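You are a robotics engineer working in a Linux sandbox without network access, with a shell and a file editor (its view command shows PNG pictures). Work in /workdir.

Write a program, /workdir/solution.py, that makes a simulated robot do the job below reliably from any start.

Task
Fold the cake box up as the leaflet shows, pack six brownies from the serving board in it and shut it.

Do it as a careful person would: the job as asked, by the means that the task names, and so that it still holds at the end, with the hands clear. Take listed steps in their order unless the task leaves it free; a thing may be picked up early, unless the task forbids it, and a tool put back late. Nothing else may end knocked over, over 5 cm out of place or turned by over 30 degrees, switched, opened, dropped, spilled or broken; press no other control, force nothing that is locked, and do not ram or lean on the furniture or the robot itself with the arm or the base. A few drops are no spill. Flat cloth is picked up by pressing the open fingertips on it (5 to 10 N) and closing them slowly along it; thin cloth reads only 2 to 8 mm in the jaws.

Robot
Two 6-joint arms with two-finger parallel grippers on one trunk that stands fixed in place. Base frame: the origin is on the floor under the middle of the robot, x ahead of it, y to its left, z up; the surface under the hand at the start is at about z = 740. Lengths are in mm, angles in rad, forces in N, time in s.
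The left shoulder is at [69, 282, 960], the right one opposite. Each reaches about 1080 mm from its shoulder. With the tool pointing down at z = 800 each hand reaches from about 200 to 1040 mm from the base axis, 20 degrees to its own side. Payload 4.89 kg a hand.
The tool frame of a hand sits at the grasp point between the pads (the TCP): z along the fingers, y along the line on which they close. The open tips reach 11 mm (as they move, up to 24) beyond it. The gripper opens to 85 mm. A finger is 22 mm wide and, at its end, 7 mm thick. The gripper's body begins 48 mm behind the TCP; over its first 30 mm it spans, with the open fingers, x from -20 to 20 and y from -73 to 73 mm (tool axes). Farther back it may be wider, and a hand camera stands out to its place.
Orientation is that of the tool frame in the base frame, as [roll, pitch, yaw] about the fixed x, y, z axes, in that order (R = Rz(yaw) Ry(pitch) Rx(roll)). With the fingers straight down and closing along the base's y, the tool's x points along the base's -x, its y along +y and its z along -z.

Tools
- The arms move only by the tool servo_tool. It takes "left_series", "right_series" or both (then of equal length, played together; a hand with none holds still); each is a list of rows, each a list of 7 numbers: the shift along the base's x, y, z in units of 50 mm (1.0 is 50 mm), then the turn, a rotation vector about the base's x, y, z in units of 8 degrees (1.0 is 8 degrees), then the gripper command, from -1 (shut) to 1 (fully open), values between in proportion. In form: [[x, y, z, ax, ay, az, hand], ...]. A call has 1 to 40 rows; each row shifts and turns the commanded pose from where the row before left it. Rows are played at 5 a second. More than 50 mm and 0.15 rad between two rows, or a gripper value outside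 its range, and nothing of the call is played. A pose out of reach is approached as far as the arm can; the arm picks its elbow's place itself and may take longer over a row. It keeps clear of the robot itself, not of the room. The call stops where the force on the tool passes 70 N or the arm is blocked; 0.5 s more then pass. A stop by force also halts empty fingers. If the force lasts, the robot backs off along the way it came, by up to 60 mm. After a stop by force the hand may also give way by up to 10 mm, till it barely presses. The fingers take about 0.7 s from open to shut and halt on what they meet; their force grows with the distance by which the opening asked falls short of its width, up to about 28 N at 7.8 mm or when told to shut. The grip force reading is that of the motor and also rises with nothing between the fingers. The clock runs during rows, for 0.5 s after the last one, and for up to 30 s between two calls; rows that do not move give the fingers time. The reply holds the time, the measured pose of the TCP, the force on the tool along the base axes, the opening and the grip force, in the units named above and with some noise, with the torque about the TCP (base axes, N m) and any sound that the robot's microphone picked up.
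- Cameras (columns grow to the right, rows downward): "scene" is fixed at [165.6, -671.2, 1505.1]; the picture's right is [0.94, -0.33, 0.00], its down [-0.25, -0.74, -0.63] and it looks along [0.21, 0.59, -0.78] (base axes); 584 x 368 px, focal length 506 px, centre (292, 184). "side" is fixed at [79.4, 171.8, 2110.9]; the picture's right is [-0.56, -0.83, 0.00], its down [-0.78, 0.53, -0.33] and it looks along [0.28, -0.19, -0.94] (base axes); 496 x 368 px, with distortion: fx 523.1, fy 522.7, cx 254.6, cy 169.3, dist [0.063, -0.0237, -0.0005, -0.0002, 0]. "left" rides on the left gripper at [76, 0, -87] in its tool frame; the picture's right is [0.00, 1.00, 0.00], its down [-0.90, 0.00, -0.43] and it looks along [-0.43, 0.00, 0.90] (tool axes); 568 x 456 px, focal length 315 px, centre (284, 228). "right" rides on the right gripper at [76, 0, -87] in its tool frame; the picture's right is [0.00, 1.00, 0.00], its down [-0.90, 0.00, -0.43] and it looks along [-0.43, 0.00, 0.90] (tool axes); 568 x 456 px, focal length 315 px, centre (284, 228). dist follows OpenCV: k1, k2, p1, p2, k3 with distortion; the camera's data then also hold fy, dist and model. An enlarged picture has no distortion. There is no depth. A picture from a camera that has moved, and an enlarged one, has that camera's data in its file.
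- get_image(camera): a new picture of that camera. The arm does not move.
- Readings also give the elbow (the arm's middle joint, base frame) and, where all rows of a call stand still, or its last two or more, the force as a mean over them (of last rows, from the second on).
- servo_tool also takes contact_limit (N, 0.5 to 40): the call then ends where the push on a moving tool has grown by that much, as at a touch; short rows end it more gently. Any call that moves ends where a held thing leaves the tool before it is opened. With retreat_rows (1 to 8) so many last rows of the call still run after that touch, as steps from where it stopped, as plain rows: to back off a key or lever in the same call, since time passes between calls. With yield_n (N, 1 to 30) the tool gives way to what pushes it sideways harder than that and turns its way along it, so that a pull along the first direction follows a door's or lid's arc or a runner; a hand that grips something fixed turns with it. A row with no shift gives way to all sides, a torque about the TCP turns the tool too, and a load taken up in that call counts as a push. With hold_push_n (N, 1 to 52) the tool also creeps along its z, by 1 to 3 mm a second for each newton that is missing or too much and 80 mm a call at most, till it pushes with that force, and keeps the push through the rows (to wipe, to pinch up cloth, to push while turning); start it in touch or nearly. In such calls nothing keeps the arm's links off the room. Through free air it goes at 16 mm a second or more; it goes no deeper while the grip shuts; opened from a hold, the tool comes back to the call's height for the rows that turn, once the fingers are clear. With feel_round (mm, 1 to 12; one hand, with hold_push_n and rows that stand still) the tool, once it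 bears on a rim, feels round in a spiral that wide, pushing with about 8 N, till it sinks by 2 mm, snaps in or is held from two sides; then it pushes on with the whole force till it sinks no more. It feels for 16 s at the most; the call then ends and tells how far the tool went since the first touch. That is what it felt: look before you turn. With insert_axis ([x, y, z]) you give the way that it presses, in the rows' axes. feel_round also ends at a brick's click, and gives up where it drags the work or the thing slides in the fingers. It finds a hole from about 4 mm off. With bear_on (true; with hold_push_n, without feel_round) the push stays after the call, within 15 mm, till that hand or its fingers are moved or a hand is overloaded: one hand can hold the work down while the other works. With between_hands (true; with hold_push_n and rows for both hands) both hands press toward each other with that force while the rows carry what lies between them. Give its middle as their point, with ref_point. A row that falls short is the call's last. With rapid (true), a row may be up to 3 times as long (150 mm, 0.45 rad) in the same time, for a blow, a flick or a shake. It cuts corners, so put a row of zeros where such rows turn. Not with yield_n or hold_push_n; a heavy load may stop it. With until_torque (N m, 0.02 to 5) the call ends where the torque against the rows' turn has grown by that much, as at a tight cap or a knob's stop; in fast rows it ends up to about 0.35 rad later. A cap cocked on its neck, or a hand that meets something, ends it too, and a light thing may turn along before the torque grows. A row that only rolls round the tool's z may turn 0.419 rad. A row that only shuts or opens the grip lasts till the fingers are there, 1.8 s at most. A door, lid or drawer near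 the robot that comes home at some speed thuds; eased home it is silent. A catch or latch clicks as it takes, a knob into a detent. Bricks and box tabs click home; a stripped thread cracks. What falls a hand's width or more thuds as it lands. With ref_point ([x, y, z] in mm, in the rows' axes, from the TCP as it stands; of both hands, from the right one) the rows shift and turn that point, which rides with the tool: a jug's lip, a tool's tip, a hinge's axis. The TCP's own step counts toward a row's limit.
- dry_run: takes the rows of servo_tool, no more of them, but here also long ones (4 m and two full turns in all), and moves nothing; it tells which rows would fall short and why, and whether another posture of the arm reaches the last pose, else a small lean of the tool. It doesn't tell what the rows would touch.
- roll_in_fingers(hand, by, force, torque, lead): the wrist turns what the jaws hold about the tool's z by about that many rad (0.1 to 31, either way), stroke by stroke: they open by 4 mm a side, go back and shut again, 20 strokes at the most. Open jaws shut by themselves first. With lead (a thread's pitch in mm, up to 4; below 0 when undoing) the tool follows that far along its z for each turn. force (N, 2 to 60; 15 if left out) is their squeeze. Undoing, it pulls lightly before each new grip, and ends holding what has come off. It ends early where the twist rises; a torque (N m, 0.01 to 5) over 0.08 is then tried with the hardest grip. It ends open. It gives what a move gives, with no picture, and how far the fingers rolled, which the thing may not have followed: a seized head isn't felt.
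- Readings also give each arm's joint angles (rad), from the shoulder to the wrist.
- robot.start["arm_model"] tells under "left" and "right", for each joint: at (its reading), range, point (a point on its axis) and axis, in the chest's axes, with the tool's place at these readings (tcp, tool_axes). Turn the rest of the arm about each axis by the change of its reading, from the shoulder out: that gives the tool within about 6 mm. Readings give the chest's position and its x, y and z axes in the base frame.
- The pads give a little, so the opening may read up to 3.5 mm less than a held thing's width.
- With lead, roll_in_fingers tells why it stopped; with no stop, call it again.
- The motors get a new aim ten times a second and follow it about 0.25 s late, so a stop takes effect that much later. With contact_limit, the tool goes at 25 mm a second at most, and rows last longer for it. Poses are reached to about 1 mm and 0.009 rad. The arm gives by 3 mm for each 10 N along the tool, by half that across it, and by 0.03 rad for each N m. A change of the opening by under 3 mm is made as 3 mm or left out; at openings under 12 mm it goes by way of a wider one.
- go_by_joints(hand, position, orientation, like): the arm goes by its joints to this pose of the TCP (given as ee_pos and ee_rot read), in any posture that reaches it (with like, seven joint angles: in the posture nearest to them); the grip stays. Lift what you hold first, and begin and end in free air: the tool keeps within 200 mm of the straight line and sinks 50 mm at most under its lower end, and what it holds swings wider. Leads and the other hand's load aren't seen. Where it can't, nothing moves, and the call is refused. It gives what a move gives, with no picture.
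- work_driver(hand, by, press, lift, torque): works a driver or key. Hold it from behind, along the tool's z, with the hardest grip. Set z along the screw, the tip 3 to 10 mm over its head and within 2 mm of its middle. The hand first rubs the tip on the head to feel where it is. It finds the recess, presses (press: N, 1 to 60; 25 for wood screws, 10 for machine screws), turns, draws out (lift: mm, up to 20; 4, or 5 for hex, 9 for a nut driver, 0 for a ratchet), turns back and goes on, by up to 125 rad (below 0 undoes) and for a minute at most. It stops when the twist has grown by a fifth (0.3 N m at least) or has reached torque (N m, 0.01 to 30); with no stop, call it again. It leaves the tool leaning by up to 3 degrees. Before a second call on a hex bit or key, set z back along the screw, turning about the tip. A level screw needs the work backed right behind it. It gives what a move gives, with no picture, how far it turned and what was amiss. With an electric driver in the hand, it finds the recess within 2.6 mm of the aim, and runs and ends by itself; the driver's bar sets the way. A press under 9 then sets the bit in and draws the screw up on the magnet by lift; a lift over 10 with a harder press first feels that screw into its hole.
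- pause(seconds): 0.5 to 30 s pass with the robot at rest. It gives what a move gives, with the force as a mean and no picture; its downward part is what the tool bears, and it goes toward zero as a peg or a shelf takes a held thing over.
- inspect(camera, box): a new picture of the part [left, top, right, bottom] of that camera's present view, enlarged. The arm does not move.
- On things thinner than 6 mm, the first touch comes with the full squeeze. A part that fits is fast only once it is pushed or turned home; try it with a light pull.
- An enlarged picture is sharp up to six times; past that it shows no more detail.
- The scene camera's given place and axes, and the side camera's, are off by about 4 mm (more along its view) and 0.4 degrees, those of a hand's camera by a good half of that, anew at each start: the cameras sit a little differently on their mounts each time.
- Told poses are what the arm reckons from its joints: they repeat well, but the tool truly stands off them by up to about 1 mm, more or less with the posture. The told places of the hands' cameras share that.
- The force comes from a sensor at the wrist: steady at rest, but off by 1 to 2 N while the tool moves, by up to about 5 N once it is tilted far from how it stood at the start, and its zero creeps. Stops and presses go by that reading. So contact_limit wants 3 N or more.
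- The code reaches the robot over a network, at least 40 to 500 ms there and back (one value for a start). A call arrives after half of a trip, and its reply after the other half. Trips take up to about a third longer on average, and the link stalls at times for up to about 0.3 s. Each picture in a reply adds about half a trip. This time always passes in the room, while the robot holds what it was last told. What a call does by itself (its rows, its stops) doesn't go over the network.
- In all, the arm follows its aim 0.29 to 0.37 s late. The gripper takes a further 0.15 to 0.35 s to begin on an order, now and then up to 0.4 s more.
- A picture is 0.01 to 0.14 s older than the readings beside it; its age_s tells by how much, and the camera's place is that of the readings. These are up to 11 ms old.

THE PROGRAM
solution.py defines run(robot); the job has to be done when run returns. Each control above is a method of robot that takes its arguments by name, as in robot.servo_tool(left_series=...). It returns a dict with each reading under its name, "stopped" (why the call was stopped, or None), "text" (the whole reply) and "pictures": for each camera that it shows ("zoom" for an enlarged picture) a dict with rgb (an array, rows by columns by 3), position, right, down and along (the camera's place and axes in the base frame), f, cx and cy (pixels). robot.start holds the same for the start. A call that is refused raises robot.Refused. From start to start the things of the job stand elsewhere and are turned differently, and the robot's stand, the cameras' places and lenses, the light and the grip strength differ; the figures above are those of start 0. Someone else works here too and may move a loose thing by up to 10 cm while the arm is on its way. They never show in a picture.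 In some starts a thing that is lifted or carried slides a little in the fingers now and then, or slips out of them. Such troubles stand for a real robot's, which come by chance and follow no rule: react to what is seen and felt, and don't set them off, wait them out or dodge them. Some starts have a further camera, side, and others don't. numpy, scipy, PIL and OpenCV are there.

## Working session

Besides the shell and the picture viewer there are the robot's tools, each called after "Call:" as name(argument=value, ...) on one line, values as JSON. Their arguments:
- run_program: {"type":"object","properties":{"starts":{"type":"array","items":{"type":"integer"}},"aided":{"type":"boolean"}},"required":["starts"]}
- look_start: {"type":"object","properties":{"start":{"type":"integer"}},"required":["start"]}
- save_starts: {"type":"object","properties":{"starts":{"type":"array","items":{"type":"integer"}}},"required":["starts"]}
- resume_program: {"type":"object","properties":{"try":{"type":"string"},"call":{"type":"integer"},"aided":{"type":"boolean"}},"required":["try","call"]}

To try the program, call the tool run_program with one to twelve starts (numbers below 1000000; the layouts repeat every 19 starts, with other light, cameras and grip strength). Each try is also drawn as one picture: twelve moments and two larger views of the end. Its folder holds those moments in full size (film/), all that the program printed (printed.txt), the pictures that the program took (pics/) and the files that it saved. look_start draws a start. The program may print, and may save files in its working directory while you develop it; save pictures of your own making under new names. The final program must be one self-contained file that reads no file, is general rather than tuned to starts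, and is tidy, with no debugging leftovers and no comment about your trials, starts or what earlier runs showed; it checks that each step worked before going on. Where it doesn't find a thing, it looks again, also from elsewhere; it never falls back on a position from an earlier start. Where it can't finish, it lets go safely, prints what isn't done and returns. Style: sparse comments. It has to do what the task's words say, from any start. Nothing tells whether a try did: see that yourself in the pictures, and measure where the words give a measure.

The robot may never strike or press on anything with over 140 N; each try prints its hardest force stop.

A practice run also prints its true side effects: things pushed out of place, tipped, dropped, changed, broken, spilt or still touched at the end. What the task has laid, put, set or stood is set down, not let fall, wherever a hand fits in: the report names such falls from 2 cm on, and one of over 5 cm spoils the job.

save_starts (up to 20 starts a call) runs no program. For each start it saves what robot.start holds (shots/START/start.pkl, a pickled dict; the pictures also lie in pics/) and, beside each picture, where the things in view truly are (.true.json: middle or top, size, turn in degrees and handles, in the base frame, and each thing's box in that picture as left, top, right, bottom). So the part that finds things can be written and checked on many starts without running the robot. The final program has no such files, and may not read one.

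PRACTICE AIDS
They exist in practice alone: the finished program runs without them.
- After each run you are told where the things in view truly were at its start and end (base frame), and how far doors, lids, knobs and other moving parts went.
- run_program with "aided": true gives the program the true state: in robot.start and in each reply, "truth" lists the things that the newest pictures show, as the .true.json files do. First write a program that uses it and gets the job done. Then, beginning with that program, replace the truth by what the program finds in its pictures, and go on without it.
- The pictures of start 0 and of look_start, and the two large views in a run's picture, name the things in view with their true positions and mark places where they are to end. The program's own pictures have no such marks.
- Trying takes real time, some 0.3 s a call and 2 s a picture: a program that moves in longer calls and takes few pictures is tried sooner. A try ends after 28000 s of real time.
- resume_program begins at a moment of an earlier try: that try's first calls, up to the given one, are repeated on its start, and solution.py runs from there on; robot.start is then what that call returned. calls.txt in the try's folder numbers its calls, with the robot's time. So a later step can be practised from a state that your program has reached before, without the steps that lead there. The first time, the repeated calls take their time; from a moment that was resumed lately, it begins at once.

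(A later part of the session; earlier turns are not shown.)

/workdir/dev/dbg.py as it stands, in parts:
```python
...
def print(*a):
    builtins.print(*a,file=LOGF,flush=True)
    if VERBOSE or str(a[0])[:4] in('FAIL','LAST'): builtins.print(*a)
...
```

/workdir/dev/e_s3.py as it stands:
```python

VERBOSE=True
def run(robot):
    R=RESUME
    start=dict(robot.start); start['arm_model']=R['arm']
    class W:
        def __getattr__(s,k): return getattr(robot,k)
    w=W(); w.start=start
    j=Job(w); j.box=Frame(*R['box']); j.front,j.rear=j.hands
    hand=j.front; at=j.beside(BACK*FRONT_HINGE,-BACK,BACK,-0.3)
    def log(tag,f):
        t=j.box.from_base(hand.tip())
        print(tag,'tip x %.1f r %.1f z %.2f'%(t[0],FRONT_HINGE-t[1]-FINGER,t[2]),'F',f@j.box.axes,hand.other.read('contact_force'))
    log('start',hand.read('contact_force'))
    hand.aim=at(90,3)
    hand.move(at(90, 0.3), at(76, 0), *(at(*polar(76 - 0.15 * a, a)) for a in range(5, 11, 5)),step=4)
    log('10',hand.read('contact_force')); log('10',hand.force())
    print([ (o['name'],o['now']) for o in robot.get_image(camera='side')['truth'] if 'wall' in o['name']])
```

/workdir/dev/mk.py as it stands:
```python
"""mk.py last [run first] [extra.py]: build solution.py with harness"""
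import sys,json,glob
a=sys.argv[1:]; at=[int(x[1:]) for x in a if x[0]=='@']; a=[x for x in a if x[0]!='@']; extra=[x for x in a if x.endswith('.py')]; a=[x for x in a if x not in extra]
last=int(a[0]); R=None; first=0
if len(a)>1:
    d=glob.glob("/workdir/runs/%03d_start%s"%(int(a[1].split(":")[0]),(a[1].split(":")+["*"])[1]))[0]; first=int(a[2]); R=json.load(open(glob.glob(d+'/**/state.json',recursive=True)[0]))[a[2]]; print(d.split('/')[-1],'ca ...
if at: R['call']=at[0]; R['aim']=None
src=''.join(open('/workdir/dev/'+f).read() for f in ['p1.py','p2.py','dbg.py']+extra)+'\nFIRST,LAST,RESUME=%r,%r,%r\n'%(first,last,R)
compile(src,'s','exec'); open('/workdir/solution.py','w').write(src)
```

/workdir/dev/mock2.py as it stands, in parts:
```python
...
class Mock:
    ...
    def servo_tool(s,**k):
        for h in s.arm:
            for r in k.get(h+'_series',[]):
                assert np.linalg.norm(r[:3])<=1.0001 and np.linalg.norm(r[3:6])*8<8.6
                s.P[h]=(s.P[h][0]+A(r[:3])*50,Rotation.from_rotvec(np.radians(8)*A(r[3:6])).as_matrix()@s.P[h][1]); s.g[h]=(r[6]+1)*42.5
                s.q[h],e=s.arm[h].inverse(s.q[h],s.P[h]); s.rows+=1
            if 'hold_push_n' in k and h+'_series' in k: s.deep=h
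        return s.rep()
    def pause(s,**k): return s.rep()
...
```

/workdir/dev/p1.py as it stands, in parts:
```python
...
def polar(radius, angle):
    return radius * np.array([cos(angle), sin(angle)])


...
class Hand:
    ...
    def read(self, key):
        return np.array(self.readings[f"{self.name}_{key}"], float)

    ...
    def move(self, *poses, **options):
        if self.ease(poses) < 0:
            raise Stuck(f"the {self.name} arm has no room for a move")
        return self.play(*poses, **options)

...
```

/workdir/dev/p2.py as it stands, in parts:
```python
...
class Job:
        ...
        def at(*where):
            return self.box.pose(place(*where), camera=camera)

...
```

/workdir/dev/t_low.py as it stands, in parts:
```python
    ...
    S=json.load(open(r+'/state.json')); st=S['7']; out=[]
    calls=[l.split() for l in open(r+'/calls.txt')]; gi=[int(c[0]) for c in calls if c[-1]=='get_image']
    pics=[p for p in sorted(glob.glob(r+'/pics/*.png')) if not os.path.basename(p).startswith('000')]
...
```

Call:
resume_program(try="190_start345", call=126, aided=true)

```text
start 345: the program ran to its end; ended at 328 s after 3 calls; force stops 0; side effects: brownie box is still touched; brownie box inner is still touched; picture: runs/196_start345/film.png
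truly, at the start (base frame, mm): cake box middle [659.0, 134.0, 741.0], turned 113.0 degrees; brownie middle [728.0, -92.0, 759.0], turned -136.0 degrees; cake box inside top [658.0, 133.0, 743.0], turned 113.0 degrees; brownie middle [671.0, -136.0, 759.0], turned -132.0 degrees; brownie middle [779.0, -40.0, 759.0], turned -141.0 degrees; brownie middle [569.0, -238.0, 759.0], turned -135.0 degrees; brownie middle [620.0, -187.0, 759.0], turned -139.0 degrees; brownie middle [830.0, 11.0, 759.0], turned -134.0 degrees; cake box right side middle [620.0, 227.0, 741.0], turned to 0.0 degrees (shut 90.0, open 0.0); leaflet middle [879.0, -260.0, 873.0], turned -141.0 degrees; cake box right back ear middle [523.0, 186.0, 741.0], turned to 0.0 degrees (shut 90.0, open 0.0); cake box right front ear middle [719.0, 269.0, 741.0], turned to 0.0 degrees (shut 90.0, open 0.0); serving board middle [701.0, -115.0, 744.0], turned -137.0 degrees; cake box back wall middle [562.0, 93.0, 741.0], turned to -0.0 degrees (shut 90.0, open 0.0); cake box front wall middle [757.0, 175.0, 741.0], turned to -0.0 degrees (shut 90.0, open 0.0); cake box wall top middle [778.0, 184.0, 741.0], turned to 0.0 degrees (shut 90.0, open 0.0)
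truly, at the end (base frame, mm): cake box middle [647.0, 105.0, 741.0], turned 134.0 degrees; brownie middle [728.0, -92.0, 759.0], turned -136.0 degrees; cake box inside top [646.0, 104.0, 743.0], turned 134.0 degrees; brownie middle [671.0, -136.0, 759.0], turned -132.0 degrees; brownie middle [779.0, -40.0, 759.0], turned -141.0 degrees; brownie middle [569.0, -238.0, 759.0], turned -135.0 degrees; brownie middle [620.0, -187.0, 759.0], turned -139.0 degrees; brownie middle [830.0, 11.0, 759.0], turned -134.0 degrees; cake box inner wall middle [756.0, 210.0, 751.0], turned to 5.5 degrees (shut 90.0, open 0.0); cake box back wall middle [570.0, 31.0, 741.0], turned to 0.5 degrees (shut 90.0, open 0.0); cake box wall top middle [740.0, 195.0, 745.0], turned to 6.3 degrees (shut 90.0, open 0.0); cake box right back ear middle [543.0, 88.0, 761.0], turned to 80.8 degrees (shut 90.0, open 0.0); cake box left back ear middle [626.0, 1.0, 762.0], turned to 79.7 degrees (shut 90.0, open 0.0); cake box front wall middle [724.0, 179.0, 743.0], turned to 4.7 degrees (shut 90.0, open 0.0); cake box right side middle [590.0, 164.0, 761.0], turned to 87.9 degrees (shut 90.0, open 0.0); cake box left side middle [704.0, 45.0, 761.0], turned to 85.7 degrees (shut 90.0, open 0.0)
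truly, parts that move: cake box right side turns from 90 (shut) to 0 (open) degrees: 0 at the start, 0 to 87.9 on the way, 87.9 at the end; cake box right back ear turns from 90 (shut) to 0 (open) degrees: 0 at the start, 0 to 80.8 on the way, 80.8 at the end; cake box right front ear turns from 90 (shut) to 0 (open) degrees: 0 at the start, 0 to 80.1 on the way, 80.1 at the end; cake box back wall turns from 90 (shut) to 0 (open) degrees: -0 at the start, -0 to 0.5 on the way, 0.5 at the end; cake box front wall turns from 90 (shut) to 0 (open) degrees: -0 at the start, -0.1 to 4.7 on the way, 4.7 at the end; cake box wall top turns from 90 (shut) to 0 (open) degrees: 0 at the start, 0 to 6.3 on the way, 6.3 at the end; cake box left back ear turns from 90 (shut) to 0 (open) degrees: 79.7 at the start, 79.7 to 79.7 on the way, 79.7 at the end; cake box left side turns from 90 (shut) to 0 (open) degrees: 85.7 at the start, 85.7 to 85.7 on the way, 85.7 at the end
start tip x -1.0 r 89.9 z 2.80 F [0.1 1.4 0. ] [-1.5 -2.  39. ]
10 tip x -0.1 r 79.8 z 15.00 F [ -0.1 -12.1   0.4] [-1.3 -2.2 39.5]
10 tip x -0.1 r 79.8 z 15.00 F [ -0.  -11.9   0.3] [-2.  -3.2 39.6]
[('cake box inner wall', 5.5), ('cake box back wall', 0.5), ('cake box wall top', 6.3), ('cake box front wall', 4.7)]
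```

```bash
cd /workdir; sed -i 's/    hand.move(at(90, 0.3), at(76, 0), .*/    hand.move(at(90, 0.3), at(76, 0), *(at(*polar(76 - 0.15 * a, a)) for a in range(5, 41, 5)),at(92,48),at(90,1),step=4)/' dev/e_s3.py; python dev/mk.py 3 190:345 3 e_s3.py
```

```text
190_start345 call 123
```

Call:
resume_program(try="190_start345", call=126, aided=true)

```text
start 345: the program ran to its end; ended at 337 s after 4 calls; force stops 0; side effects: brownie box is still touched; picture: runs/197_start345/film.png
truly, at the start (base frame, mm): cake box middle [659.0, 134.0, 741.0], turned 113.0 degrees; brownie middle [728.0, -92.0, 759.0], turned -136.0 degrees; cake box inside top [658.0, 133.0, 743.0], turned 113.0 degrees; brownie middle [671.0, -136.0, 759.0], turned -132.0 degrees; brownie middle [779.0, -40.0, 759.0], turned -141.0 degrees; brownie middle [569.0, -238.0, 759.0], turned -135.0 degrees; brownie middle [620.0, -187.0, 759.0], turned -139.0 degrees; brownie middle [830.0, 11.0, 759.0], turned -134.0 degrees; cake box right side middle [620.0, 227.0, 741.0], turned to 0.0 degrees (shut 90.0, open 0.0); leaflet middle [879.0, -260.0, 873.0], turned -141.0 degrees; cake box right back ear middle [523.0, 186.0, 741.0], turned to 0.0 degrees (shut 90.0, open 0.0); cake box right front ear middle [719.0, 269.0, 741.0], turned to 0.0 degrees (shut 90.0, open 0.0); serving board middle [701.0, -115.0, 744.0], turned -137.0 degrees; cake box back wall middle [562.0, 93.0, 741.0], turned to -0.0 degrees (shut 90.0, open 0.0); cake box front wall middle [757.0, 175.0, 741.0], turned to -0.0 degrees (shut 90.0, open 0.0); cake box wall top middle [778.0, 184.0, 741.0], turned to 0.0 degrees (shut 90.0, open 0.0)
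truly, at the end (base frame, mm): cake box middle [647.0, 105.0, 741.0], turned 134.0 degrees; brownie middle [728.0, -92.0, 759.0], turned -136.0 degrees; cake box inside top [646.0, 104.0, 743.0], turned 134.0 degrees; brownie middle [671.0, -136.0, 759.0], turned -132.0 degrees; brownie middle [779.0, -40.0, 759.0], turned -141.0 degrees; brownie middle [569.0, -238.0, 759.0], turned -135.0 degrees; brownie middle [620.0, -187.0, 759.0], turned -139.0 degrees; brownie middle [830.0, 11.0, 759.0], turned -134.0 degrees; cake box inner wall middle [756.0, 210.0, 742.0], turned to -0.1 degrees (shut 90.0, open 0.0); cake box back wall middle [571.0, 32.0, 741.0], turned to 0.5 degrees (shut 90.0, open 0.0); cake box right back ear middle [543.0, 89.0, 761.0], turned to 80.7 degrees (shut 90.0, open 0.0); cake box wall top middle [740.0, 195.0, 742.0], turned to -0.3 degrees (shut 90.0, open 0.0); cake box left back ear middle [627.0, 1.0, 762.0], turned to 79.7 degrees (shut 90.0, open 0.0); cake box front wall middle [724.0, 179.0, 742.0], turned to 0.9 degrees (shut 90.0, open 0.0); cake box right side middle [590.0, 165.0, 761.0], turned to 87.8 degrees (shut 90.0, open 0.0); cake box left side middle [705.0, 45.0, 761.0], turned to 85.7 degrees (shut 90.0, open 0.0)
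truly, parts that move: cake box right side turns from 90 (shut) to 0 (open) degrees: 0 at the start, 0 to 87.9 on the way, 87.8 at the end; cake box right back ear turns from 90 (shut) to 0 (open) degrees: 0 at the start, 0 to 80.8 on the way, 80.7 at the end; cake box right front ear turns from 90 (shut) to 0 (open) degrees: 0 at the start, 0 to 80.1 on the way, 80.1 at the end; cake box back wall turns from 90 (shut) to 0 (open) degrees: -0 at the start, -0 to 0.5 on the way, 0.5 at the end; cake box front wall turns from 90 (shut) to 0 (open) degrees: -0 at the start, -0.1 to 0.9 on the way, 0.9 at the end; cake box wall top turns from 90 (shut) to 0 (open) degrees: 0 at the start, -0.3 to 0 on the way, -0.3 at the end; cake box left back ear turns from 90 (shut) to 0 (open) degrees: 79.7 at the start, 79.7 to 79.7 on the way, 79.7 at the end; cake box left side turns from 90 (shut) to 0 (open) degrees: 85.7 at the start, 85.7 to 85.7 on the way, 85.7 at the end
start tip x -1.0 r 89.9 z 2.80 F [0.1 1.4 0. ] [-1.5 -2.  39. ]
10 tip x -0.4 r 91.8 z 1.20 F [-0.4  1.2  0.8] [-0.8 -1.8 39.2]
10 tip x -0.4 r 91.8 z 1.20 F [-0.3  1.2  0.7] [-0.9 -2.1 39.3]
[('cake box inner wall', -0.1), ('cake box back wall', 0.5), ('cake box wall top', -0.3), ('cake box front wall', 0.9)]
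```

```bash
cd /workdir; sed -i 's/    hand.move(at(90, 0.3), at(76, 0), .*/    hand.move(at(90, 0.3), at(76, 0), *(at(*polar(76 - 0.15 * a, a)) for a in range(5, 41, 5)),step=4)/' dev/e_s3.py; python dev/mk.py 3 190:345 3 e_s3.py
```

```text
190_start345 call 123
```

Call:
resume_program(try="190_start345", call=126, aided=true)

```text
start 345: the program ran to its end; ended at 331 s after 3 calls; force stops 0; side effects: brownie box is still touched; picture: runs/198_start345/film.png
truly, at the start (base frame, mm): cake box middle [659.0, 134.0, 741.0], turned 113.0 degrees; brownie middle [728.0, -92.0, 759.0], turned -136.0 degrees; cake box inside top [658.0, 133.0, 743.0], turned 113.0 degrees; brownie middle [671.0, -136.0, 759.0], turned -132.0 degrees; brownie middle [779.0, -40.0, 759.0], turned -141.0 degrees; brownie middle [569.0, -238.0, 759.0], turned -135.0 degrees; brownie middle [620.0, -187.0, 759.0], turned -139.0 degrees; brownie middle [830.0, 11.0, 759.0], turned -134.0 degrees; cake box right side middle [620.0, 227.0, 741.0], turned to 0.0 degrees (shut 90.0, open 0.0); leaflet middle [879.0, -260.0, 873.0], turned -141.0 degrees; cake box right back ear middle [523.0, 186.0, 741.0], turned to 0.0 degrees (shut 90.0, open 0.0); cake box right front ear middle [719.0, 269.0, 741.0], turned to 0.0 degrees (shut 90.0, open 0.0); serving board middle [701.0, -115.0, 744.0], turned -137.0 degrees; cake box back wall middle [562.0, 93.0, 741.0], turned to -0.0 degrees (shut 90.0, open 0.0); cake box front wall middle [757.0, 175.0, 741.0], turned to -0.0 degrees (shut 90.0, open 0.0); cake box wall top middle [778.0, 184.0, 741.0], turned to 0.0 degrees (shut 90.0, open 0.0)
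truly, at the end (base frame, mm): cake box middle [647.0, 105.0, 741.0], turned 134.0 degrees; brownie middle [728.0, -92.0, 759.0], turned -136.0 degrees; cake box inside top [646.0, 104.0, 743.0], turned 134.0 degrees; brownie middle [671.0, -136.0, 759.0], turned -132.0 degrees; brownie middle [779.0, -40.0, 759.0], turned -141.0 degrees; brownie middle [569.0, -238.0, 759.0], turned -135.0 degrees; brownie middle [620.0, -187.0, 759.0], turned -139.0 degrees; brownie middle [830.0, 11.0, 759.0], turned -134.0 degrees; cake box back wall middle [570.0, 32.0, 741.0], turned to 0.5 degrees (shut 90.0, open 0.0); cake box right back ear middle [543.0, 88.0, 761.0], turned to 80.8 degrees (shut 90.0, open 0.0); cake box left back ear middle [627.0, 1.0, 762.0], turned to 79.7 degrees (shut 90.0, open 0.0); cake box inner wall middle [756.0, 210.0, 742.0], turned to -0.1 degrees (shut 90.0, open 0.0); cake box wall top middle [740.0, 195.0, 742.0], turned to -0.3 degrees (shut 90.0, open 0.0); cake box front wall middle [724.0, 179.0, 742.0], turned to 0.9 degrees (shut 90.0, open 0.0); cake box left front ear middle [752.0, 123.0, 763.0], turned to 78.7 degrees (shut 90.0, open 0.0); cake box right front ear middle [670.0, 208.0, 762.0], turned to 80.1 degrees (shut 90.0, open 0.0)
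truly, parts that move: cake box right side turns from 90 (shut) to 0 (open) degrees: 0 at the start, 0 to 87.9 on the way, 87.9 at the end; cake box right back ear turns from 90 (shut) to 0 (open) degrees: 0 at the start, 0 to 80.8 on the way, 80.8 at the end; cake box right front ear turns from 90 (shut) to 0 (open) degrees: 0 at the start, 0 to 80.1 on the way, 80.1 at the end; cake box back wall turns from 90 (shut) to 0 (open) degrees: -0 at the start, -0 to 0.5 on the way, 0.5 at the end; cake box front wall turns from 90 (shut) to 0 (open) degrees: -0 at the start, -0.1 to 0.9 on the way, 0.9 at the end; cake box wall top turns from 90 (shut) to 0 (open) degrees: 0 at the start, -0.3 to 0 on the way, -0.3 at the end; cake box left back ear turns from 90 (shut) to 0 (open) degrees: 79.7 at the start, 79.7 to 79.7 on the way, 79.7 at the end; cake box left side turns from 90 (shut) to 0 (open) degrees: 85.7 at the start, 85.7 to 85.7 on the way, 85.7 at the end
start tip x -1.0 r 89.9 z 2.80 F [0.1 1.4 0. ] [-1.5 -2.  39. ]
10 tip x -0.4 r 53.9 z 44.90 F [-0.   0.7 -1.4] [-1.  -2.3 39.3]
10 tip x -0.4 r 53.9 z 44.90 F [-0.   0.7 -1.1] [-1.3 -2.4 39.5]
[('cake box back wall', 0.5), ('cake box inner wall', -0.1), ('cake box wall top', -0.3), ('cake box front wall', 0.9)]
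```

```bash
cd /workdir; sed -i 's/range(5, 41, 5)),step=4)/range(5, 16, 5)),step=4)/' dev/e_s3.py; python dev/mk.py 3 190:345 3 e_s3.py
```

```text
190_start345 call 123
```

Call:
resume_program(try="190_start345", call=126, aided=true)

```text
start 345: the program ran to its end; ended at 329 s after 3 calls; force stops 0; side effects: brownie box is still touched; brownie box inner is still touched; picture: runs/199_start345/film.png
truly, at the start (base frame, mm): cake box middle [659.0, 134.0, 741.0], turned 113.0 degrees; brownie middle [728.0, -92.0, 759.0], turned -136.0 degrees; cake box inside top [658.0, 133.0, 743.0], turned 113.0 degrees; brownie middle [671.0, -136.0, 759.0], turned -132.0 degrees; brownie middle [779.0, -40.0, 759.0], turned -141.0 degrees; brownie middle [569.0, -238.0, 759.0], turned -135.0 degrees; brownie middle [620.0, -187.0, 759.0], turned -139.0 degrees; brownie middle [830.0, 11.0, 759.0], turned -134.0 degrees; cake box right side middle [620.0, 227.0, 741.0], turned to 0.0 degrees (shut 90.0, open 0.0); leaflet middle [879.0, -260.0, 873.0], turned -141.0 degrees; cake box right back ear middle [523.0, 186.0, 741.0], turned to 0.0 degrees (shut 90.0, open 0.0); cake box right front ear middle [719.0, 269.0, 741.0], turned to 0.0 degrees (shut 90.0, open 0.0); serving board middle [701.0, -115.0, 744.0], turned -137.0 degrees; cake box back wall middle [562.0, 93.0, 741.0], turned to -0.0 degrees (shut 90.0, open 0.0); cake box front wall middle [757.0, 175.0, 741.0], turned to -0.0 degrees (shut 90.0, open 0.0); cake box wall top middle [778.0, 184.0, 741.0], turned to 0.0 degrees (shut 90.0, open 0.0)
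truly, at the end (base frame, mm): cake box middle [647.0, 105.0, 741.0], turned 134.0 degrees; brownie middle [728.0, -92.0, 759.0], turned -136.0 degrees; cake box inside top [646.0, 104.0, 743.0], turned 134.0 degrees; brownie middle [671.0, -136.0, 759.0], turned -132.0 degrees; brownie middle [779.0, -40.0, 759.0], turned -141.0 degrees; brownie middle [569.0, -238.0, 759.0], turned -135.0 degrees; brownie middle [620.0, -187.0, 759.0], turned -139.0 degrees; brownie middle [830.0, 11.0, 759.0], turned -134.0 degrees; cake box inner wall middle [755.0, 209.0, 756.0], turned to 9.6 degrees (shut 90.0, open 0.0); cake box back wall middle [570.0, 31.0, 741.0], turned to 0.5 degrees (shut 90.0, open 0.0); cake box wall top middle [740.0, 194.0, 746.0], turned to 10.4 degrees (shut 90.0, open 0.0); cake box right back ear middle [543.0, 88.0, 761.0], turned to 80.8 degrees (shut 90.0, open 0.0); cake box left back ear middle [626.0, 1.0, 762.0], turned to 79.7 degrees (shut 90.0, open 0.0); cake box front wall middle [724.0, 179.0, 743.0], turned to 5.6 degrees (shut 90.0, open 0.0); cake box right side middle [590.0, 164.0, 761.0], turned to 87.9 degrees (shut 90.0, open 0.0); cake box left side middle [704.0, 45.0, 761.0], turned to 85.7 degrees (shut 90.0, open 0.0)
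truly, parts that move: cake box right side turns from 90 (shut) to 0 (open) degrees: 0 at the start, 0 to 87.9 on the way, 87.9 at the end; cake box right back ear turns from 90 (shut) to 0 (open) degrees: 0 at the start, 0 to 80.8 on the way, 80.8 at the end; cake box right front ear turns from 90 (shut) to 0 (open) degrees: 0 at the start, 0 to 80.1 on the way, 80.1 at the end; cake box back wall turns from 90 (shut) to 0 (open) degrees: -0 at the start, -0 to 0.5 on the way, 0.5 at the end; cake box front wall turns from 90 (shut) to 0 (open) degrees: -0 at the start, -0.1 to 5.6 on the way, 5.6 at the end; cake box wall top turns from 90 (shut) to 0 (open) degrees: 0 at the start, 0 to 10.4 on the way, 10.4 at the end; cake box left back ear turns from 90 (shut) to 0 (open) degrees: 79.7 at the start, 79.7 to 79.7 on the way, 79.7 at the end; cake box left side turns from 90 (shut) to 0 (open) degrees: 85.7 at the start, 85.7 to 85.7 on the way, 85.7 at the end
start tip x -1.0 r 89.9 z 2.80 F [0.1 1.4 0. ] [-1.5 -2.  39. ]
10 tip x -0.2 r 77.7 z 22.10 F [  0.1 -12.6   2.2] [-1.3 -2.6 39.6]
10 tip x -0.2 r 77.5 z 22.10 F [  0.2 -12.5   2.3] [-1.8 -2.9 39.9]
[('cake box inner wall', 9.6), ('cake box back wall', 0.5), ('cake box wall top', 10.4), ('cake box front wall', 5.6)]
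```

```bash
cd /workdir; python - <<'E'
import re
s=open('dev/e_s3.py').read()
s=re.sub(r"    hand.move\(at\(90, 0.3\).*\n","""    hand.move(at(90, 0.3), at(76, 0),step=4,rest=2); log('in',hand.read('mean force'))
    hand.move(*(at(*polar(76 - 0.15 * a, a)) for a in range(5, 41, 5)),step=4)
""",s)
open('dev/e_s3.py','w').write(s)
E
python dev/mk.py 3 190:345 3 e_s3.py
```

```text
190_start345 call 123
```

Call:
resume_program(try="190_start345", call=126, aided=true)

```text
start 345: the program ran to its end; ended at 332 s after 4 calls; force stops 0; side effects: brownie box is still touched; picture: runs/200_start345/film.png
truly, at the start (base frame, mm): cake box middle [659.0, 134.0, 741.0], turned 113.0 degrees; brownie middle [728.0, -92.0, 759.0], turned -136.0 degrees; cake box inside top [658.0, 133.0, 743.0], turned 113.0 degrees; brownie middle [671.0, -136.0, 759.0], turned -132.0 degrees; brownie middle [779.0, -40.0, 759.0], turned -141.0 degrees; brownie middle [569.0, -238.0, 759.0], turned -135.0 degrees; brownie middle [620.0, -187.0, 759.0], turned -139.0 degrees; brownie middle [830.0, 11.0, 759.0], turned -134.0 degrees; cake box right side middle [620.0, 227.0, 741.0], turned to 0.0 degrees (shut 90.0, open 0.0); leaflet middle [879.0, -260.0, 873.0], turned -141.0 degrees; cake box right back ear middle [523.0, 186.0, 741.0], turned to 0.0 degrees (shut 90.0, open 0.0); cake box right front ear middle [719.0, 269.0, 741.0], turned to 0.0 degrees (shut 90.0, open 0.0); serving board middle [701.0, -115.0, 744.0], turned -137.0 degrees; cake box back wall middle [562.0, 93.0, 741.0], turned to -0.0 degrees (shut 90.0, open 0.0); cake box front wall middle [757.0, 175.0, 741.0], turned to -0.0 degrees (shut 90.0, open 0.0); cake box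 wall top middle [778.0, 184.0, 741.0], turned to 0.0 degrees (shut 90.0, open 0.0)
truly, at the end (base frame, mm): cake box middle [647.0, 105.0, 741.0], turned 134.0 degrees; brownie middle [728.0, -92.0, 759.0], turned -136.0 degrees; cake box inside top [646.0, 104.0, 743.0], turned 134.0 degrees; brownie middle [671.0, -136.0, 759.0], turned -132.0 degrees; brownie middle [779.0, -40.0, 759.0], turned -141.0 degrees; brownie middle [569.0, -238.0, 759.0], turned -135.0 degrees; brownie middle [620.0, -187.0, 759.0], turned -139.0 degrees; brownie middle [830.0, 11.0, 759.0], turned -134.0 degrees; cake box back wall middle [570.0, 32.0, 741.0], turned to 0.5 degrees (shut 90.0, open 0.0); cake box right back ear middle [543.0, 88.0, 761.0], turned to 80.8 degrees (shut 90.0, open 0.0); cake box left back ear middle [626.0, 1.0, 762.0], turned to 79.7 degrees (shut 90.0, open 0.0); cake box inner wall middle [756.0, 210.0, 742.0], turned to -0.2 degrees (shut 90.0, open 0.0); cake box wall top middle [740.0, 195.0, 742.0], turned to -0.4 degrees (shut 90.0, open 0.0); cake box front wall middle [724.0, 179.0, 742.0], turned to 0.9 degrees (shut 90.0, open 0.0); cake box left front ear middle [751.0, 123.0, 763.0], turned to 78.7 degrees (shut 90.0, open 0.0); cake box right front ear middle [670.0, 208.0, 762.0], turned to 80.1 degrees (shut 90.0, open 0.0)
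truly, parts that move: cake box right side turns from 90 (shut) to 0 (open) degrees: 0 at the start, 0 to 87.9 on the way, 87.9 at the end; cake box right back ear turns from 90 (shut) to 0 (open) degrees: 0 at the start, 0 to 80.8 on the way, 80.8 at the end; cake box right front ear turns from 90 (shut) to 0 (open) degrees: 0 at the start, 0 to 80.1 on the way, 80.1 at the end; cake box back wall turns from 90 (shut) to 0 (open) degrees: -0 at the start, -0 to 0.5 on the way, 0.5 at the end; cake box front wall turns from 90 (shut) to 0 (open) degrees: -0 at the start, -0.1 to 0.9 on the way, 0.9 at the end; cake box wall top turns from 90 (shut) to 0 (open) degrees: 0 at the start, -0.4 to 0.1 on the way, -0.4 at the end; cake box left back ear turns from 90 (shut) to 0 (open) degrees: 79.7 at the start, 79.7 to 79.7 on the way, 79.7 at the end; cake box left side turns from 90 (shut) to 0 (open) degrees: 85.7 at the start, 85.7 to 85.7 on the way, 85.7 at the end
start tip x -1.0 r 89.9 z 2.80 F [0.1 1.4 0. ] [-1.5 -2.  39. ]
in tip x -0.4 r 81.6 z 1.00 F [ -2.4 -11.   -0.1] [-1.5 -2.5 39.7]
10 tip x -0.6 r 54.3 z 45.10 F [ 0.8  0.7 -1.2] [-0.9 -2.6 39.4]
10 tip x -0.6 r 54.3 z 45.00 F [ 0.9  0.7 -1.2] [-1.4 -2.4 39.6]
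[('cake box back wall', 0.5), ('cake box inner wall', -0.2), ('cake box wall top', -0.4), ('cake box front wall', 0.9)]
```

```bash
cd /workdir; sed -i 's/hand.move(at(90, 0.3), at(76, 0),step=4,rest=2)/hand.move(at(90, 0), at(83,-0.7), at(76, -1.7),step=4,rest=2)/' dev/e_s3.py
python dev/mk.py 3 190:345 3 e_s3.py
```

```text
190_start345 call 123
```

Call:
resume_program(try="190_start345", call=126, aided=true)

```text
start 345: the program ran to its end; ended at 332 s after 4 calls; force stops 0; side effects: brownie box is still touched; picture: runs/201_start345/film.png
truly, at the start (base frame, mm): cake box middle [659.0, 134.0, 741.0], turned 113.0 degrees; brownie middle [728.0, -92.0, 759.0], turned -136.0 degrees; cake box inside top [658.0, 133.0, 743.0], turned 113.0 degrees; brownie middle [671.0, -136.0, 759.0], turned -132.0 degrees; brownie middle [779.0, -40.0, 759.0], turned -141.0 degrees; brownie middle [569.0, -238.0, 759.0], turned -135.0 degrees; brownie middle [620.0, -187.0, 759.0], turned -139.0 degrees; brownie middle [830.0, 11.0, 759.0], turned -134.0 degrees; cake box right side middle [620.0, 227.0, 741.0], turned to 0.0 degrees (shut 90.0, open 0.0); leaflet middle [879.0, -260.0, 873.0], turned -141.0 degrees; cake box right back ear middle [523.0, 186.0, 741.0], turned to 0.0 degrees (shut 90.0, open 0.0); cake box right front ear middle [719.0, 269.0, 741.0], turned to 0.0 degrees (shut 90.0, open 0.0); serving board middle [701.0, -115.0, 744.0], turned -137.0 degrees; cake box back wall middle [562.0, 93.0, 741.0], turned to -0.0 degrees (shut 90.0, open 0.0); cake box front wall middle [757.0, 175.0, 741.0], turned to -0.0 degrees (shut 90.0, open 0.0); cake box wall top middle [778.0, 184.0, 741.0], turned to 0.0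 degrees (shut 90.0, open 0.0)
truly, at the end (base frame, mm): cake box middle [647.0, 105.0, 741.0], turned 134.0 degrees; brownie middle [728.0, -92.0, 759.0], turned -136.0 degrees; cake box inside top [646.0, 104.0, 743.0], turned 134.0 degrees; brownie middle [671.0, -136.0, 759.0], turned -132.0 degrees; brownie middle [779.0, -40.0, 759.0], turned -141.0 degrees; brownie middle [569.0, -238.0, 759.0], turned -135.0 degrees; brownie middle [620.0, -187.0, 759.0], turned -139.0 degrees; brownie middle [830.0, 11.0, 759.0], turned -134.0 degrees; cake box back wall middle [570.0, 31.0, 741.0], turned to 0.5 degrees (shut 90.0, open 0.0); cake box right back ear middle [543.0, 88.0, 761.0], turned to 80.8 degrees (shut 90.0, open 0.0); cake box inner wall middle [756.0, 210.0, 745.0], turned to -1.4 degrees (shut 90.0, open 0.0); cake box left back ear middle [626.0, 1.0, 762.0], turned to 79.7 degrees (shut 90.0, open 0.0); cake box wall top middle [740.0, 195.0, 742.0], turned to 8.7 degrees (shut 90.0, open 0.0); cake box front wall middle [724.0, 179.0, 741.0], turned to -0.1 degrees (shut 90.0, open 0.0); cake box left front ear middle [751.0, 123.0, 763.0], turned to 78.7 degrees (shut 90.0, open 0.0); cake box right front ear middle [669.0, 208.0, 762.0], turned to 80.1 degrees (shut 90.0, open 0.0)
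truly, parts that move: cake box right side turns from 90 (shut) to 0 (open) degrees: 0 at the start, 0 to 87.9 on the way, 87.9 at the end; cake box right back ear turns from 90 (shut) to 0 (open) degrees: 0 at the start, 0 to 80.8 on the way, 80.8 at the end; cake box right front ear turns from 90 (shut) to 0 (open) degrees: 0 at the start, 0 to 80.1 on the way, 80.1 at the end; cake box back wall turns from 90 (shut) to 0 (open) degrees: -0 at the start, -0 to 0.5 on the way, 0.5 at the end; cake box front wall turns from 90 (shut) to 0 (open) degrees: -0 at the start, -0.1 to -0 on the way, -0.1 at the end; cake box wall top turns from 90 (shut) to 0 (open) degrees: 0 at the start, 0 to 8.7 on the way, 8.7 at the end; cake box left back ear turns from 90 (shut) to 0 (open) degrees: 79.7 at the start, 79.7 to 79.7 on the way, 79.7 at the end; cake box left side turns from 90 (shut) to 0 (open) degrees: 85.7 at the start, 85.7 to 85.7 on the way, 85.7 at the end
start tip x -1.0 r 89.9 z 2.80 F [0.1 1.4 0. ] [-1.5 -2.  39. ]
in tip x -0.3 r 81.6 z 0.00 F [ -1.7 -11.5   0. ] [-1.6 -2.5 39.8]
10 tip x -0.4 r 54.2 z 44.90 F [ 0.1  1.2 -1. ] [-1.1 -2.6 39.4]
10 tip x -0.5 r 54.3 z 44.80 F [ 0.2  1.1 -0.9] [-1.4 -2.4 39.4]
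[('cake box back wall', 0.5), ('cake box inner wall', -1.4), ('cake box wall top', 8.7), ('cake box front wall', -0.1)]
```

```bash
cd /workdir; cat > solution.py <<'E'
def show(r):
    print([l for l in r['text'].split('\n') if not any(k in l for k in ('joint','elbow','chest','moment','grasp','width'))])
def run(robot):
    show(robot.start)
    show(robot.servo_tool(right_series=[[0,0,0.2,0,0,0,-1],[0,0,-0.1,0,0,0,-1],[0,0,0,0,0,0,-1]]))
    show(robot.pause(seconds=0.6))
E
```

```text
(no output)
```

Call:
resume_program(try="190_start342", call=195)

```text
start 342: the program ran to its end; ended at 527 s after 2 calls; force stops 0; side effects: brownie box lid is still touched; picture: runs/202_start342/film.png
truly, at the start (base frame, mm): cake box middle [374.0, -56.0, 742.0], turned 175.0 degrees; brownie middle [551.0, 113.0, 759.0], turned -96.0 degrees; cake box inside top [373.0, -57.0, 743.0], turned 175.0 degrees; brownie middle [552.0, 40.0, 759.0], turned -91.0 degrees; brownie middle [551.0, 185.0, 759.0], turned -89.0 degrees; brownie middle [545.0, -175.0, 759.0], turned -90.0 degrees; brownie middle [544.0, -31.0, 759.0], turned -87.0 degrees; brownie middle [544.0, -103.0, 759.0], turned -94.0 degrees; leaflet middle [737.0, -6.0, 873.0], turned -89.0 degrees; serving board middle [550.0, 5.0, 744.0], turned -92.0 degrees; snowman head middle [553.0, 413.0, 767.0], turned -90.0 degrees; fir tree middle [649.0, 438.0, 790.0], turned -90.0 degrees; cake box left front ear middle [484.0, 42.0, 742.0], turned to -0.0 degrees (shut 90.0, open 0.0); fence panel middle [605.0, 438.0, 766.0], turned -90.0 degrees; cake box left lid wing middle [446.0, -273.0, 741.0], turned to 0.0 degrees (shut 90.0, open 0.0); cake box inner wall middle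 [387.0, 95.0, 742.0], turned to 0.0 degrees (shut 90.0, open 0.0)
truly, at the end (base frame, mm): cake box middle [355.0, 47.0, 784.0], turned 180.0 degrees; brownie middle [551.0, 113.0, 759.0], turned -96.0 degrees; brownie middle [552.0, 40.0, 759.0], turned -91.0 degrees; brownie middle [551.0, 185.0, 759.0], turned -89.0 degrees; brownie middle [545.0, -175.0, 759.0], turned -90.0 degrees; brownie middle [544.0, -31.0, 759.0], turned -87.0 degrees; brownie middle [544.0, -103.0, 759.0], turned -94.0 degrees; cake box right lid wing middle [262.0, -151.0, 742.0], turned to 0.7 degrees (shut 90.0, open 0.0); cake box back wall middle [354.0, -48.0, 741.0], turned to 29.2 degrees (shut 90.0, open 0.0); cake box lid middle [354.0, -149.0, 741.0], turned to 0.0 degrees (shut 90.0, open 0.0); cake box left back ear middle [414.0, -39.0, 759.0], turned to 80.9 degrees (shut 90.0, open 0.0); cake box right back ear middle [294.0, -38.0, 759.0], turned to 80.7 degrees (shut 90.0, open 0.0); cake box left lid wing middle [430.0, -152.0, 756.0], turned to 93.5 degrees (shut 90.0, open 0.0); cake box lid flap middle [353.0, -246.0, 742.0], turned to 0.2 degrees (shut 90.0, open 0.0); cake box left side middle [437.0, 37.0, 801.0], turned to 88.5 degrees (shut 90.0, open 0.0); cake box right side middle [273.0, 38.0, 801.0], turned to 88.4 degrees (shut 90.0, open 0.0)
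truly, parts that move: cake box left front ear turns from 90 (shut) to 0 (open) degrees: -0 at the start, -0 to -0 on the way, -0 at the end; cake box left lid wing turns from 90 (shut) to 0 (open) degrees: 0 at the start, 0 to 93.5 on the way, 93.5 at the end; cake box inner wall turns from 90 (shut) to 0 (open) degrees: 0 at the start, 0 to 0 on the way, 0 at the end; cake box right lid wing turns from 90 (shut) to 0 (open) degrees: 0.7 at the start, 0.7 to 0.7 on the way, 0.7 at the end; cake box back wall turns from 90 (shut) to 0 (open) degrees: 29.2 at the start, 29.2 to 29.2 on the way, 29.2 at the end; cake box lid turns from 90 (shut) to 0 (open) degrees: 0.3 at the start, 0 to 0.3 on the way, 0 at the end; cake box left back ear turns from 90 (shut) to 0 (open) degrees: 80.9 at the start, 80.9 to 80.9 on the way, 80.9 at the end; cake box right back ear turns from 90 (shut) to 0 (open) degrees: 80.7 at the start, 80.7 to 80.7 on the way, 80.7 at the end
['time: 524.1', 'left_ee_pos: [353.6, -91.9, 763.3]', 'left_ee_rot: [-2.55, 0.009, 3.14]', 'left_contact_force: [-1.5, 6.0, 47.3]', 'left_still pressing with: 50', 'right_ee_pos: [228.7, -163.7, 765.7]', 'right_ee_rot: [3.141, 0.0, -3.14]', 'right_contact_force: [0.4, -0.1, -0.4]', "stopped in row 6 (right hand): the force on the tool changed by as much as was asked; the commanded pose now lies on the row's line, as far along as the tool got"]
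['time: 525.9', 'left_ee_pos: [353.9, -91.8, 764.6]', 'left_ee_rot: [-2.545, 0.007, 3.138]', 'left_contact_force: [-0.2, 0.0, 4.2]', 'right_ee_pos: [229.2, -164.0, 768.5]', 'right_ee_rot: [3.14, 0.0, -3.14]', 'right_contact_force: [0.1, 0.1, 0.4]']
['time: 527.1', 'left_ee_pos: [353.9, -91.8, 764.6]', 'left_ee_rot: [-2.545, 0.007, 3.138]', 'left_contact_force: [-0.2, 0.0, 4.2]', 'left_mean force: [-0.14, -0.01, 4.28]', 'right_ee_pos: [229.3, -163.9, 768.6]', 'right_ee_rot: [3.14, 0.0, -3.14]', 'right_contact_force: [0.1, 0.0, 0.8]', 'right_mean force: [0.3, 0.03, 0.72]']
```

```bash
cd /workdir; python - <<'E'
s=open('dev/e_s3.py').read()
i=s.index("    hand.move(at(90, 0), at(83")
s=s[:i]+"""    def walls():
        T={o['name']:o.get('now') for o in robot.get_image(camera='side')['truth']}
        return [T.get('cake box '+n) for n in ('front wall','wall top','inner wall')]
    hand.move(at(90, 0), at(83,-Z/2), at(76, -Z),step=4,rest=2); log('in',hand.read('mean force'))
    hand.move(*(at(*polar(76 - K * a, a)) for a in range(5, 31, 5)),step=STEP,rest=2); log('30',hand.read('mean force')); print(walls())
    hand.move(*(at(*polar(76 - K * a, a)) for a in (35,40)),step=STEP,rest=2); log('40',hand.read('mean force')); print(walls())
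    hand.move(at(92,48),at(90,3),step=10); print(walls())
Z,K,STEP=3.2,0.15,4
"""
open('dev/e_s3.py','w').write(s)
E
python dev/mk.py 3 190:345 3 e_s3.py
```

```text
190_start345 call 123
```

Call:
resume_program(try="190_start345", call=126, aided=true)

```text
start 345: the program ran to its end; ended at 335 s after 7 calls; force stops 0; side effects: brownie box is still touched; picture: runs/203_start345/film.png
truly, at the start (base frame, mm): cake box middle [659.0, 134.0, 741.0], turned 113.0 degrees; brownie middle [728.0, -92.0, 759.0], turned -136.0 degrees; cake box inside top [658.0, 133.0, 743.0], turned 113.0 degrees; brownie middle [671.0, -136.0, 759.0], turned -132.0 degrees; brownie middle [779.0, -40.0, 759.0], turned -141.0 degrees; brownie middle [569.0, -238.0, 759.0], turned -135.0 degrees; brownie middle [620.0, -187.0, 759.0], turned -139.0 degrees; brownie middle [830.0, 11.0, 759.0], turned -134.0 degrees; cake box right side middle [620.0, 227.0, 741.0], turned to 0.0 degrees (shut 90.0, open 0.0); leaflet middle [879.0, -260.0, 873.0], turned -141.0 degrees; cake box right back ear middle [523.0, 186.0, 741.0], turned to 0.0 degrees (shut 90.0, open 0.0); cake box right front ear middle [719.0, 269.0, 741.0], turned to 0.0 degrees (shut 90.0, open 0.0); serving board middle [701.0, -115.0, 744.0], turned -137.0 degrees; cake box back wall middle [562.0, 93.0, 741.0], turned to -0.0 degrees (shut 90.0, open 0.0); cake box front wall middle [757.0, 175.0, 741.0], turned to -0.0 degrees (shut 90.0, open 0.0); cake box wall top middle [778.0, 184.0, 741.0], turned to 0.0 degrees (shut 90.0, open 0.0)
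truly, at the end (base frame, mm): cake box middle [647.0, 105.0, 741.0], turned 134.0 degrees; brownie middle [728.0, -92.0, 759.0], turned -136.0 degrees; cake box inside top [646.0, 104.0, 743.0], turned 134.0 degrees; brownie middle [671.0, -136.0, 759.0], turned -132.0 degrees; brownie middle [779.0, -40.0, 759.0], turned -141.0 degrees; brownie middle [569.0, -238.0, 759.0], turned -135.0 degrees; brownie middle [620.0, -187.0, 759.0], turned -139.0 degrees; brownie middle [830.0, 11.0, 759.0], turned -134.0 degrees; cake box inner wall middle [756.0, 210.0, 746.0], turned to -1.4 degrees (shut 90.0, open 0.0); cake box back wall middle [570.0, 31.0, 741.0], turned to 0.5 degrees (shut 90.0, open 0.0); cake box right back ear middle [543.0, 88.0, 761.0], turned to 80.7 degrees (shut 90.0, open 0.0); cake box wall top middle [740.0, 195.0, 742.0], turned to 11.0 degrees (shut 90.0, open 0.0); cake box left back ear middle [626.0, 1.0, 762.0], turned to 79.7 degrees (shut 90.0, open 0.0); cake box front wall middle [724.0, 179.0, 742.0], turned to 0.1 degrees (shut 90.0, open 0.0); cake box right side middle [590.0, 164.0, 761.0], turned to 87.9 degrees (shut 90.0, open 0.0); cake box left side middle [704.0, 45.0, 761.0], turned to 85.7 degrees (shut 90.0, open 0.0)
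truly, parts that move: cake box right side turns from 90 (shut) to 0 (open) degrees: 0 at the start, 0 to 87.9 on the way, 87.9 at the end; cake box right back ear turns from 90 (shut) to 0 (open) degrees: 0 at the start, 0 to 80.8 on the way, 80.7 at the end; cake box right front ear turns from 90 (shut) to 0 (open) degrees: 0 at the start, 0 to 80.1 on the way, 80.1 at the end; cake box back wall turns from 90 (shut) to 0 (open) degrees: -0 at the start, -0 to 0.5 on the way, 0.5 at the end; cake box front wall turns from 90 (shut) to 0 (open) degrees: -0 at the start, -0.1 to 5.9 on the way, 0.1 at the end; cake box wall top turns from 90 (shut) to 0 (open) degrees: 0 at the start, 0 to 32.5 on the way, 11 at the end; cake box left back ear turns from 90 (shut) to 0 (open) degrees: 79.7 at the start, 79.7 to 79.7 on the way, 79.7 at the end; cake box left side turns from 90 (shut) to 0 (open) degrees: 85.7 at the start, 85.7 to 85.7 on the way, 85.7 at the end
start tip x -1.0 r 89.9 z 2.80 F [0.1 1.4 0. ] [-1.5 -2.  39. ]
in tip x -0.4 r 81.7 z -0.10 F [-0.5 -9.3  5.1] [-1.1 -2.5 39.3]
30 tip x -0.7 r 66.0 z 37.90 F [ 1.1 -7.   2.4] [-1.6 -3.1 39.8]
[5.9, 32.5, 14.3]
40 tip x -0.3 r 54.2 z 44.80 F [-0.   0.5 -1.1] [-1.4 -2.3 39.4]
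[0.1, 11.0, -1.4]
[0.1, 11.0, -1.4]
```

```bash
cd /workdir; python - <<'E'
import glob,re,collections
P=collections.Counter(); G=collections.Counter(); odd=[]
for d in sorted(glob.glob('runs/1[2-9]*_start*')):
    try: L=[l.split() for l in open(d+'/calls.txt')]
    except: continue
    src=open(d+'/solution.py').read()
    if 'harness' in src or len(L)<380: continue
    s=''.join({'servo_tool':'s','pause':'p','get_image':'i'}.get(l[3],'?') for l in L)
    k=s.find('ppppp'); n=s[:k].count('p')
    gaps=[g for g in s[:k].split('i') if 'p' not in g]
    m=max(map(len,gaps)); P[n]+=1; G[m]+=1
    if n!=12 or m>42: odd.append((d[5:],n,m))
print(P,sorted(G.items())); print(odd)
E
```

```text
Counter({12: 46, 14: 15, 22: 2, 21: 1, 20: 1, 32: 1, 23: 1, 24: 1, 167: 1, 157: 1, 437: 1, 347: 1, 16: 1}) [(41, 18), (42, 40), (43, 5), (51, 1), (52, 3), (53, 3), (61, 3)]
[('120_start80', 21, 42), ('121_start85', 20, 41), ('121_start88', 22, 41), ('122_start8098', 32, 41), ('134_start207', 22, 41), ('134_start209', 23, 41), ('135_start215', 24, 42), ('143_start210', 167, 41), ('145_start210', 157, 41), ('146_start210', 437, 41), ('147_start210', 347, 41), ('149_start210', 14, 42), ('149_start215', 14, 41), ('150_start300', 12, 53), ('150_start304', 12, 51), ('150_start305', 14, 41), ('150_start306', 14, 41), ('174_start310', 12, 52), ('174_start311', 14, 42), ('174_start315', 12, 52), ('175_start320', 12, 43), ('175_start323', 12, 52), ('175_start324', 12, 61), ('175_start325', 12, 61), ('175_start327', 14, 42), ('175_start329', 12, 61), ('183_start332', 14, 42), ('183_start334', 12, 53), ('183_start335', 14, 53), ('189_start333', 12, 43), ('189_start5033', 14, 43), ('189_start5039', 14, 42), ('189_start5042', 14, 42), ('189_start5059', 16, 42), ('189_start5067', 14, 42), ('190_start340',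 12, 43), ('190_start343', 14, 42), ('190_start346', 14, 42), ('190_start348', 12, 43), ('190_start349', 14, 42)]
```

```bash
cd /workdir; python - <<'E'
import glob,re,collections
for d in sorted(glob.glob('runs/1[5-9]*_start*')):
    try: L=[l.split() for l in open(d+'/calls.txt')]
    except: continue
    src=open(d+'/solution.py').read()
    if 'harness' in src or len(L)<380: continue
    s=''.join({'servo_tool':'s','pause':'p','get_image':'i'}.get(l[3],'?') for l in L)
    k=s.find('ppppp'); n=s[:k].count('p')
    gaps=[g for g in s[:k].split('i') if 'p' not in g]
    m=max(gaps,key=len)
    if n!=12: print(d[5:],[' '.join(map(lambda x:str(len(x)),g.split('p'))) for g in s[:k].split('i') if 'p' in g])
    if len(m)>45:
        i=s.find(m); T=[float(l[1]) for l in L[i-1:i+len(m)]]
        print(d[5:],'front',' '.join('%.0f'%(b-a) for a,b in zip(T,T[1:])))
E
```

```text
150_start300 front 4 2 2 9 1 3 3 4 4 5 4 2 4 2 2 9 1 3 3 4 4 5 4 5 3 4 3 2 2 6 3 2 2 2 2 4 2 2 2 3 2 6 2 2 4 2 2 5 2 3 2 2 4
150_start304 front 4 2 2 9 2 3 3 4 4 3 4 2 2 9 2 3 3 4 4 5 5 5 3 4 3 2 2 6 3 2 2 2 2 5 2 2 3 2 3 7 2 2 4 2 2 3 2 3 2 2 3
150_start305 ['3 2 2', '3 2 10', '3 2 10', '1 1 11', '3 2 6 2 6 2 10']
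150_start306 ['3 2 10', '3 2 10', '1 1 11', '3 2 6 2 4 2 6 2 10']
174_start310 front 4 2 2 9 2 3 3 4 4 3 4 2 2 9 1 4 3 4 4 5 5 5 3 4 3 2 2 6 3 2 2 3 2 2 4 3 2 2 2 3 4 2 2 4 2 2 3 2 3 2 2 3
174_start311 ['3 2 2', '3 2 10', '3 2 10', '1 1 11', '3 2 6 2 6 2 10']
174_start315 front 4 2 2 9 2 4 3 4 4 3 5 2 2 9 1 4 3 4 4 5 5 5 3 4 3 2 2 6 3 2 2 3 2 2 4 3 3 2 3 3 4 2 2 4 2 2 3 2 3 2 2 3
175_start323 front 4 2 2 9 2 4 3 5 4 3 4 2 2 9 2 4 3 5 4 5 5 5 3 4 2 2 3 6 3 2 2 3 2 2 3 2 3 3 3 3 4 2 2 4 2 2 3 2 3 2 2 3
175_start324 front 4 2 2 9 1 3 3 4 4 5 4 5 3 4 3 2 2 6 3 2 2 2 2 2 3 2 3 2 2 3 4 2 2 4 2 2 6 3 2 2 2 2 2 4 3 3 2 2 3 4 2 2 4 2 2 4 2 3 2 2 3
175_start325 front 4 2 2 9 1 4 3 4 4 5 4 5 3 4 3 2 2 6 3 2 2 2 2 2 4 2 2 2 2 3 5 2 2 3 1 2 6 3 2 2 2 3 2 3 2 3 2 3 3 4 2 2 4 2 2 4 2 3 2 2 4
175_start327 ['3 2 2', '3 2 10', '3 2 10', '1 1 11', '3 2 6 2 6 2 10']
175_start329 front 5 2 2 9 2 4 3 5 4 6 5 5 4 4 4 2 3 6 3 2 2 2 2 2 4 3 2 2 3 3 4 2 2 4 2 3 7 3 2 2 2 4 2 4 4 3 2 3 3 4 2 2 4 2 3 4 2 3 2 2 3
183_start332 ['5 2 10', '3 2 10', '1 1 11', '3 2 6 2 4 2 6 2 10']
183_start334 front 4 2 2 9 1 3 3 4 4 3 4 2 2 9 1 3 3 4 4 5 5 5 3 4 2 2 2 6 3 2 2 2 1 2 2 3 2 2 2 2 3 4 2 2 4 2 2 3 2 4 2 2 3
183_start335 ['3 2 10', '3 2 10', '1 1 11', '3 2 6 2 4 2 6 2 10']
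183_start335 front 4 2 2 9 1 3 3 4 4 3 4 2 2 9 1 3 3 4 4 5 4 5 3 4 3 2 2 6 3 2 2 2 1 2 2 4 3 2 2 3 3 4 2 2 4 2 2 5 2 3 2 2 5
189_start5033 ['3 2 2', '3 2 10', '3 2 10', '1 1 11', '3 2 6 2 6 2 10']
189_start5039 ['3 2 2', '3 2 10', '3 2 10', '1 1 11', '3 2 6 2 6 2 10']
189_start5042 ['3 2 2', '3 2 10', '3 2 10', '1 1 11', '3 2 6 2 6 2 10']
189_start5059 ['3 2 2', '3 2 10', '3 2 10', '1 1 11', '3 2 6 2 4 2 6 2 10']
189_start5067 ['3 2 2', '3 2 10', '3 2 10', '1 1 11', '3 2 6 2 6 2 10']
190_start343 ['3 2 2', '3 2 10', '3 2 10', '1 1 11', '3 2 6 2 6 2 10']
190_start346 ['3 2 2', '3 2 10', '3 2 10', '1 1 11', '3 2 6 2 6 2 10']
190_start349 ['3 2 2', '3 2 10', '3 2 10', '1 1 11', '3 2 6 2 6 2 10']
```

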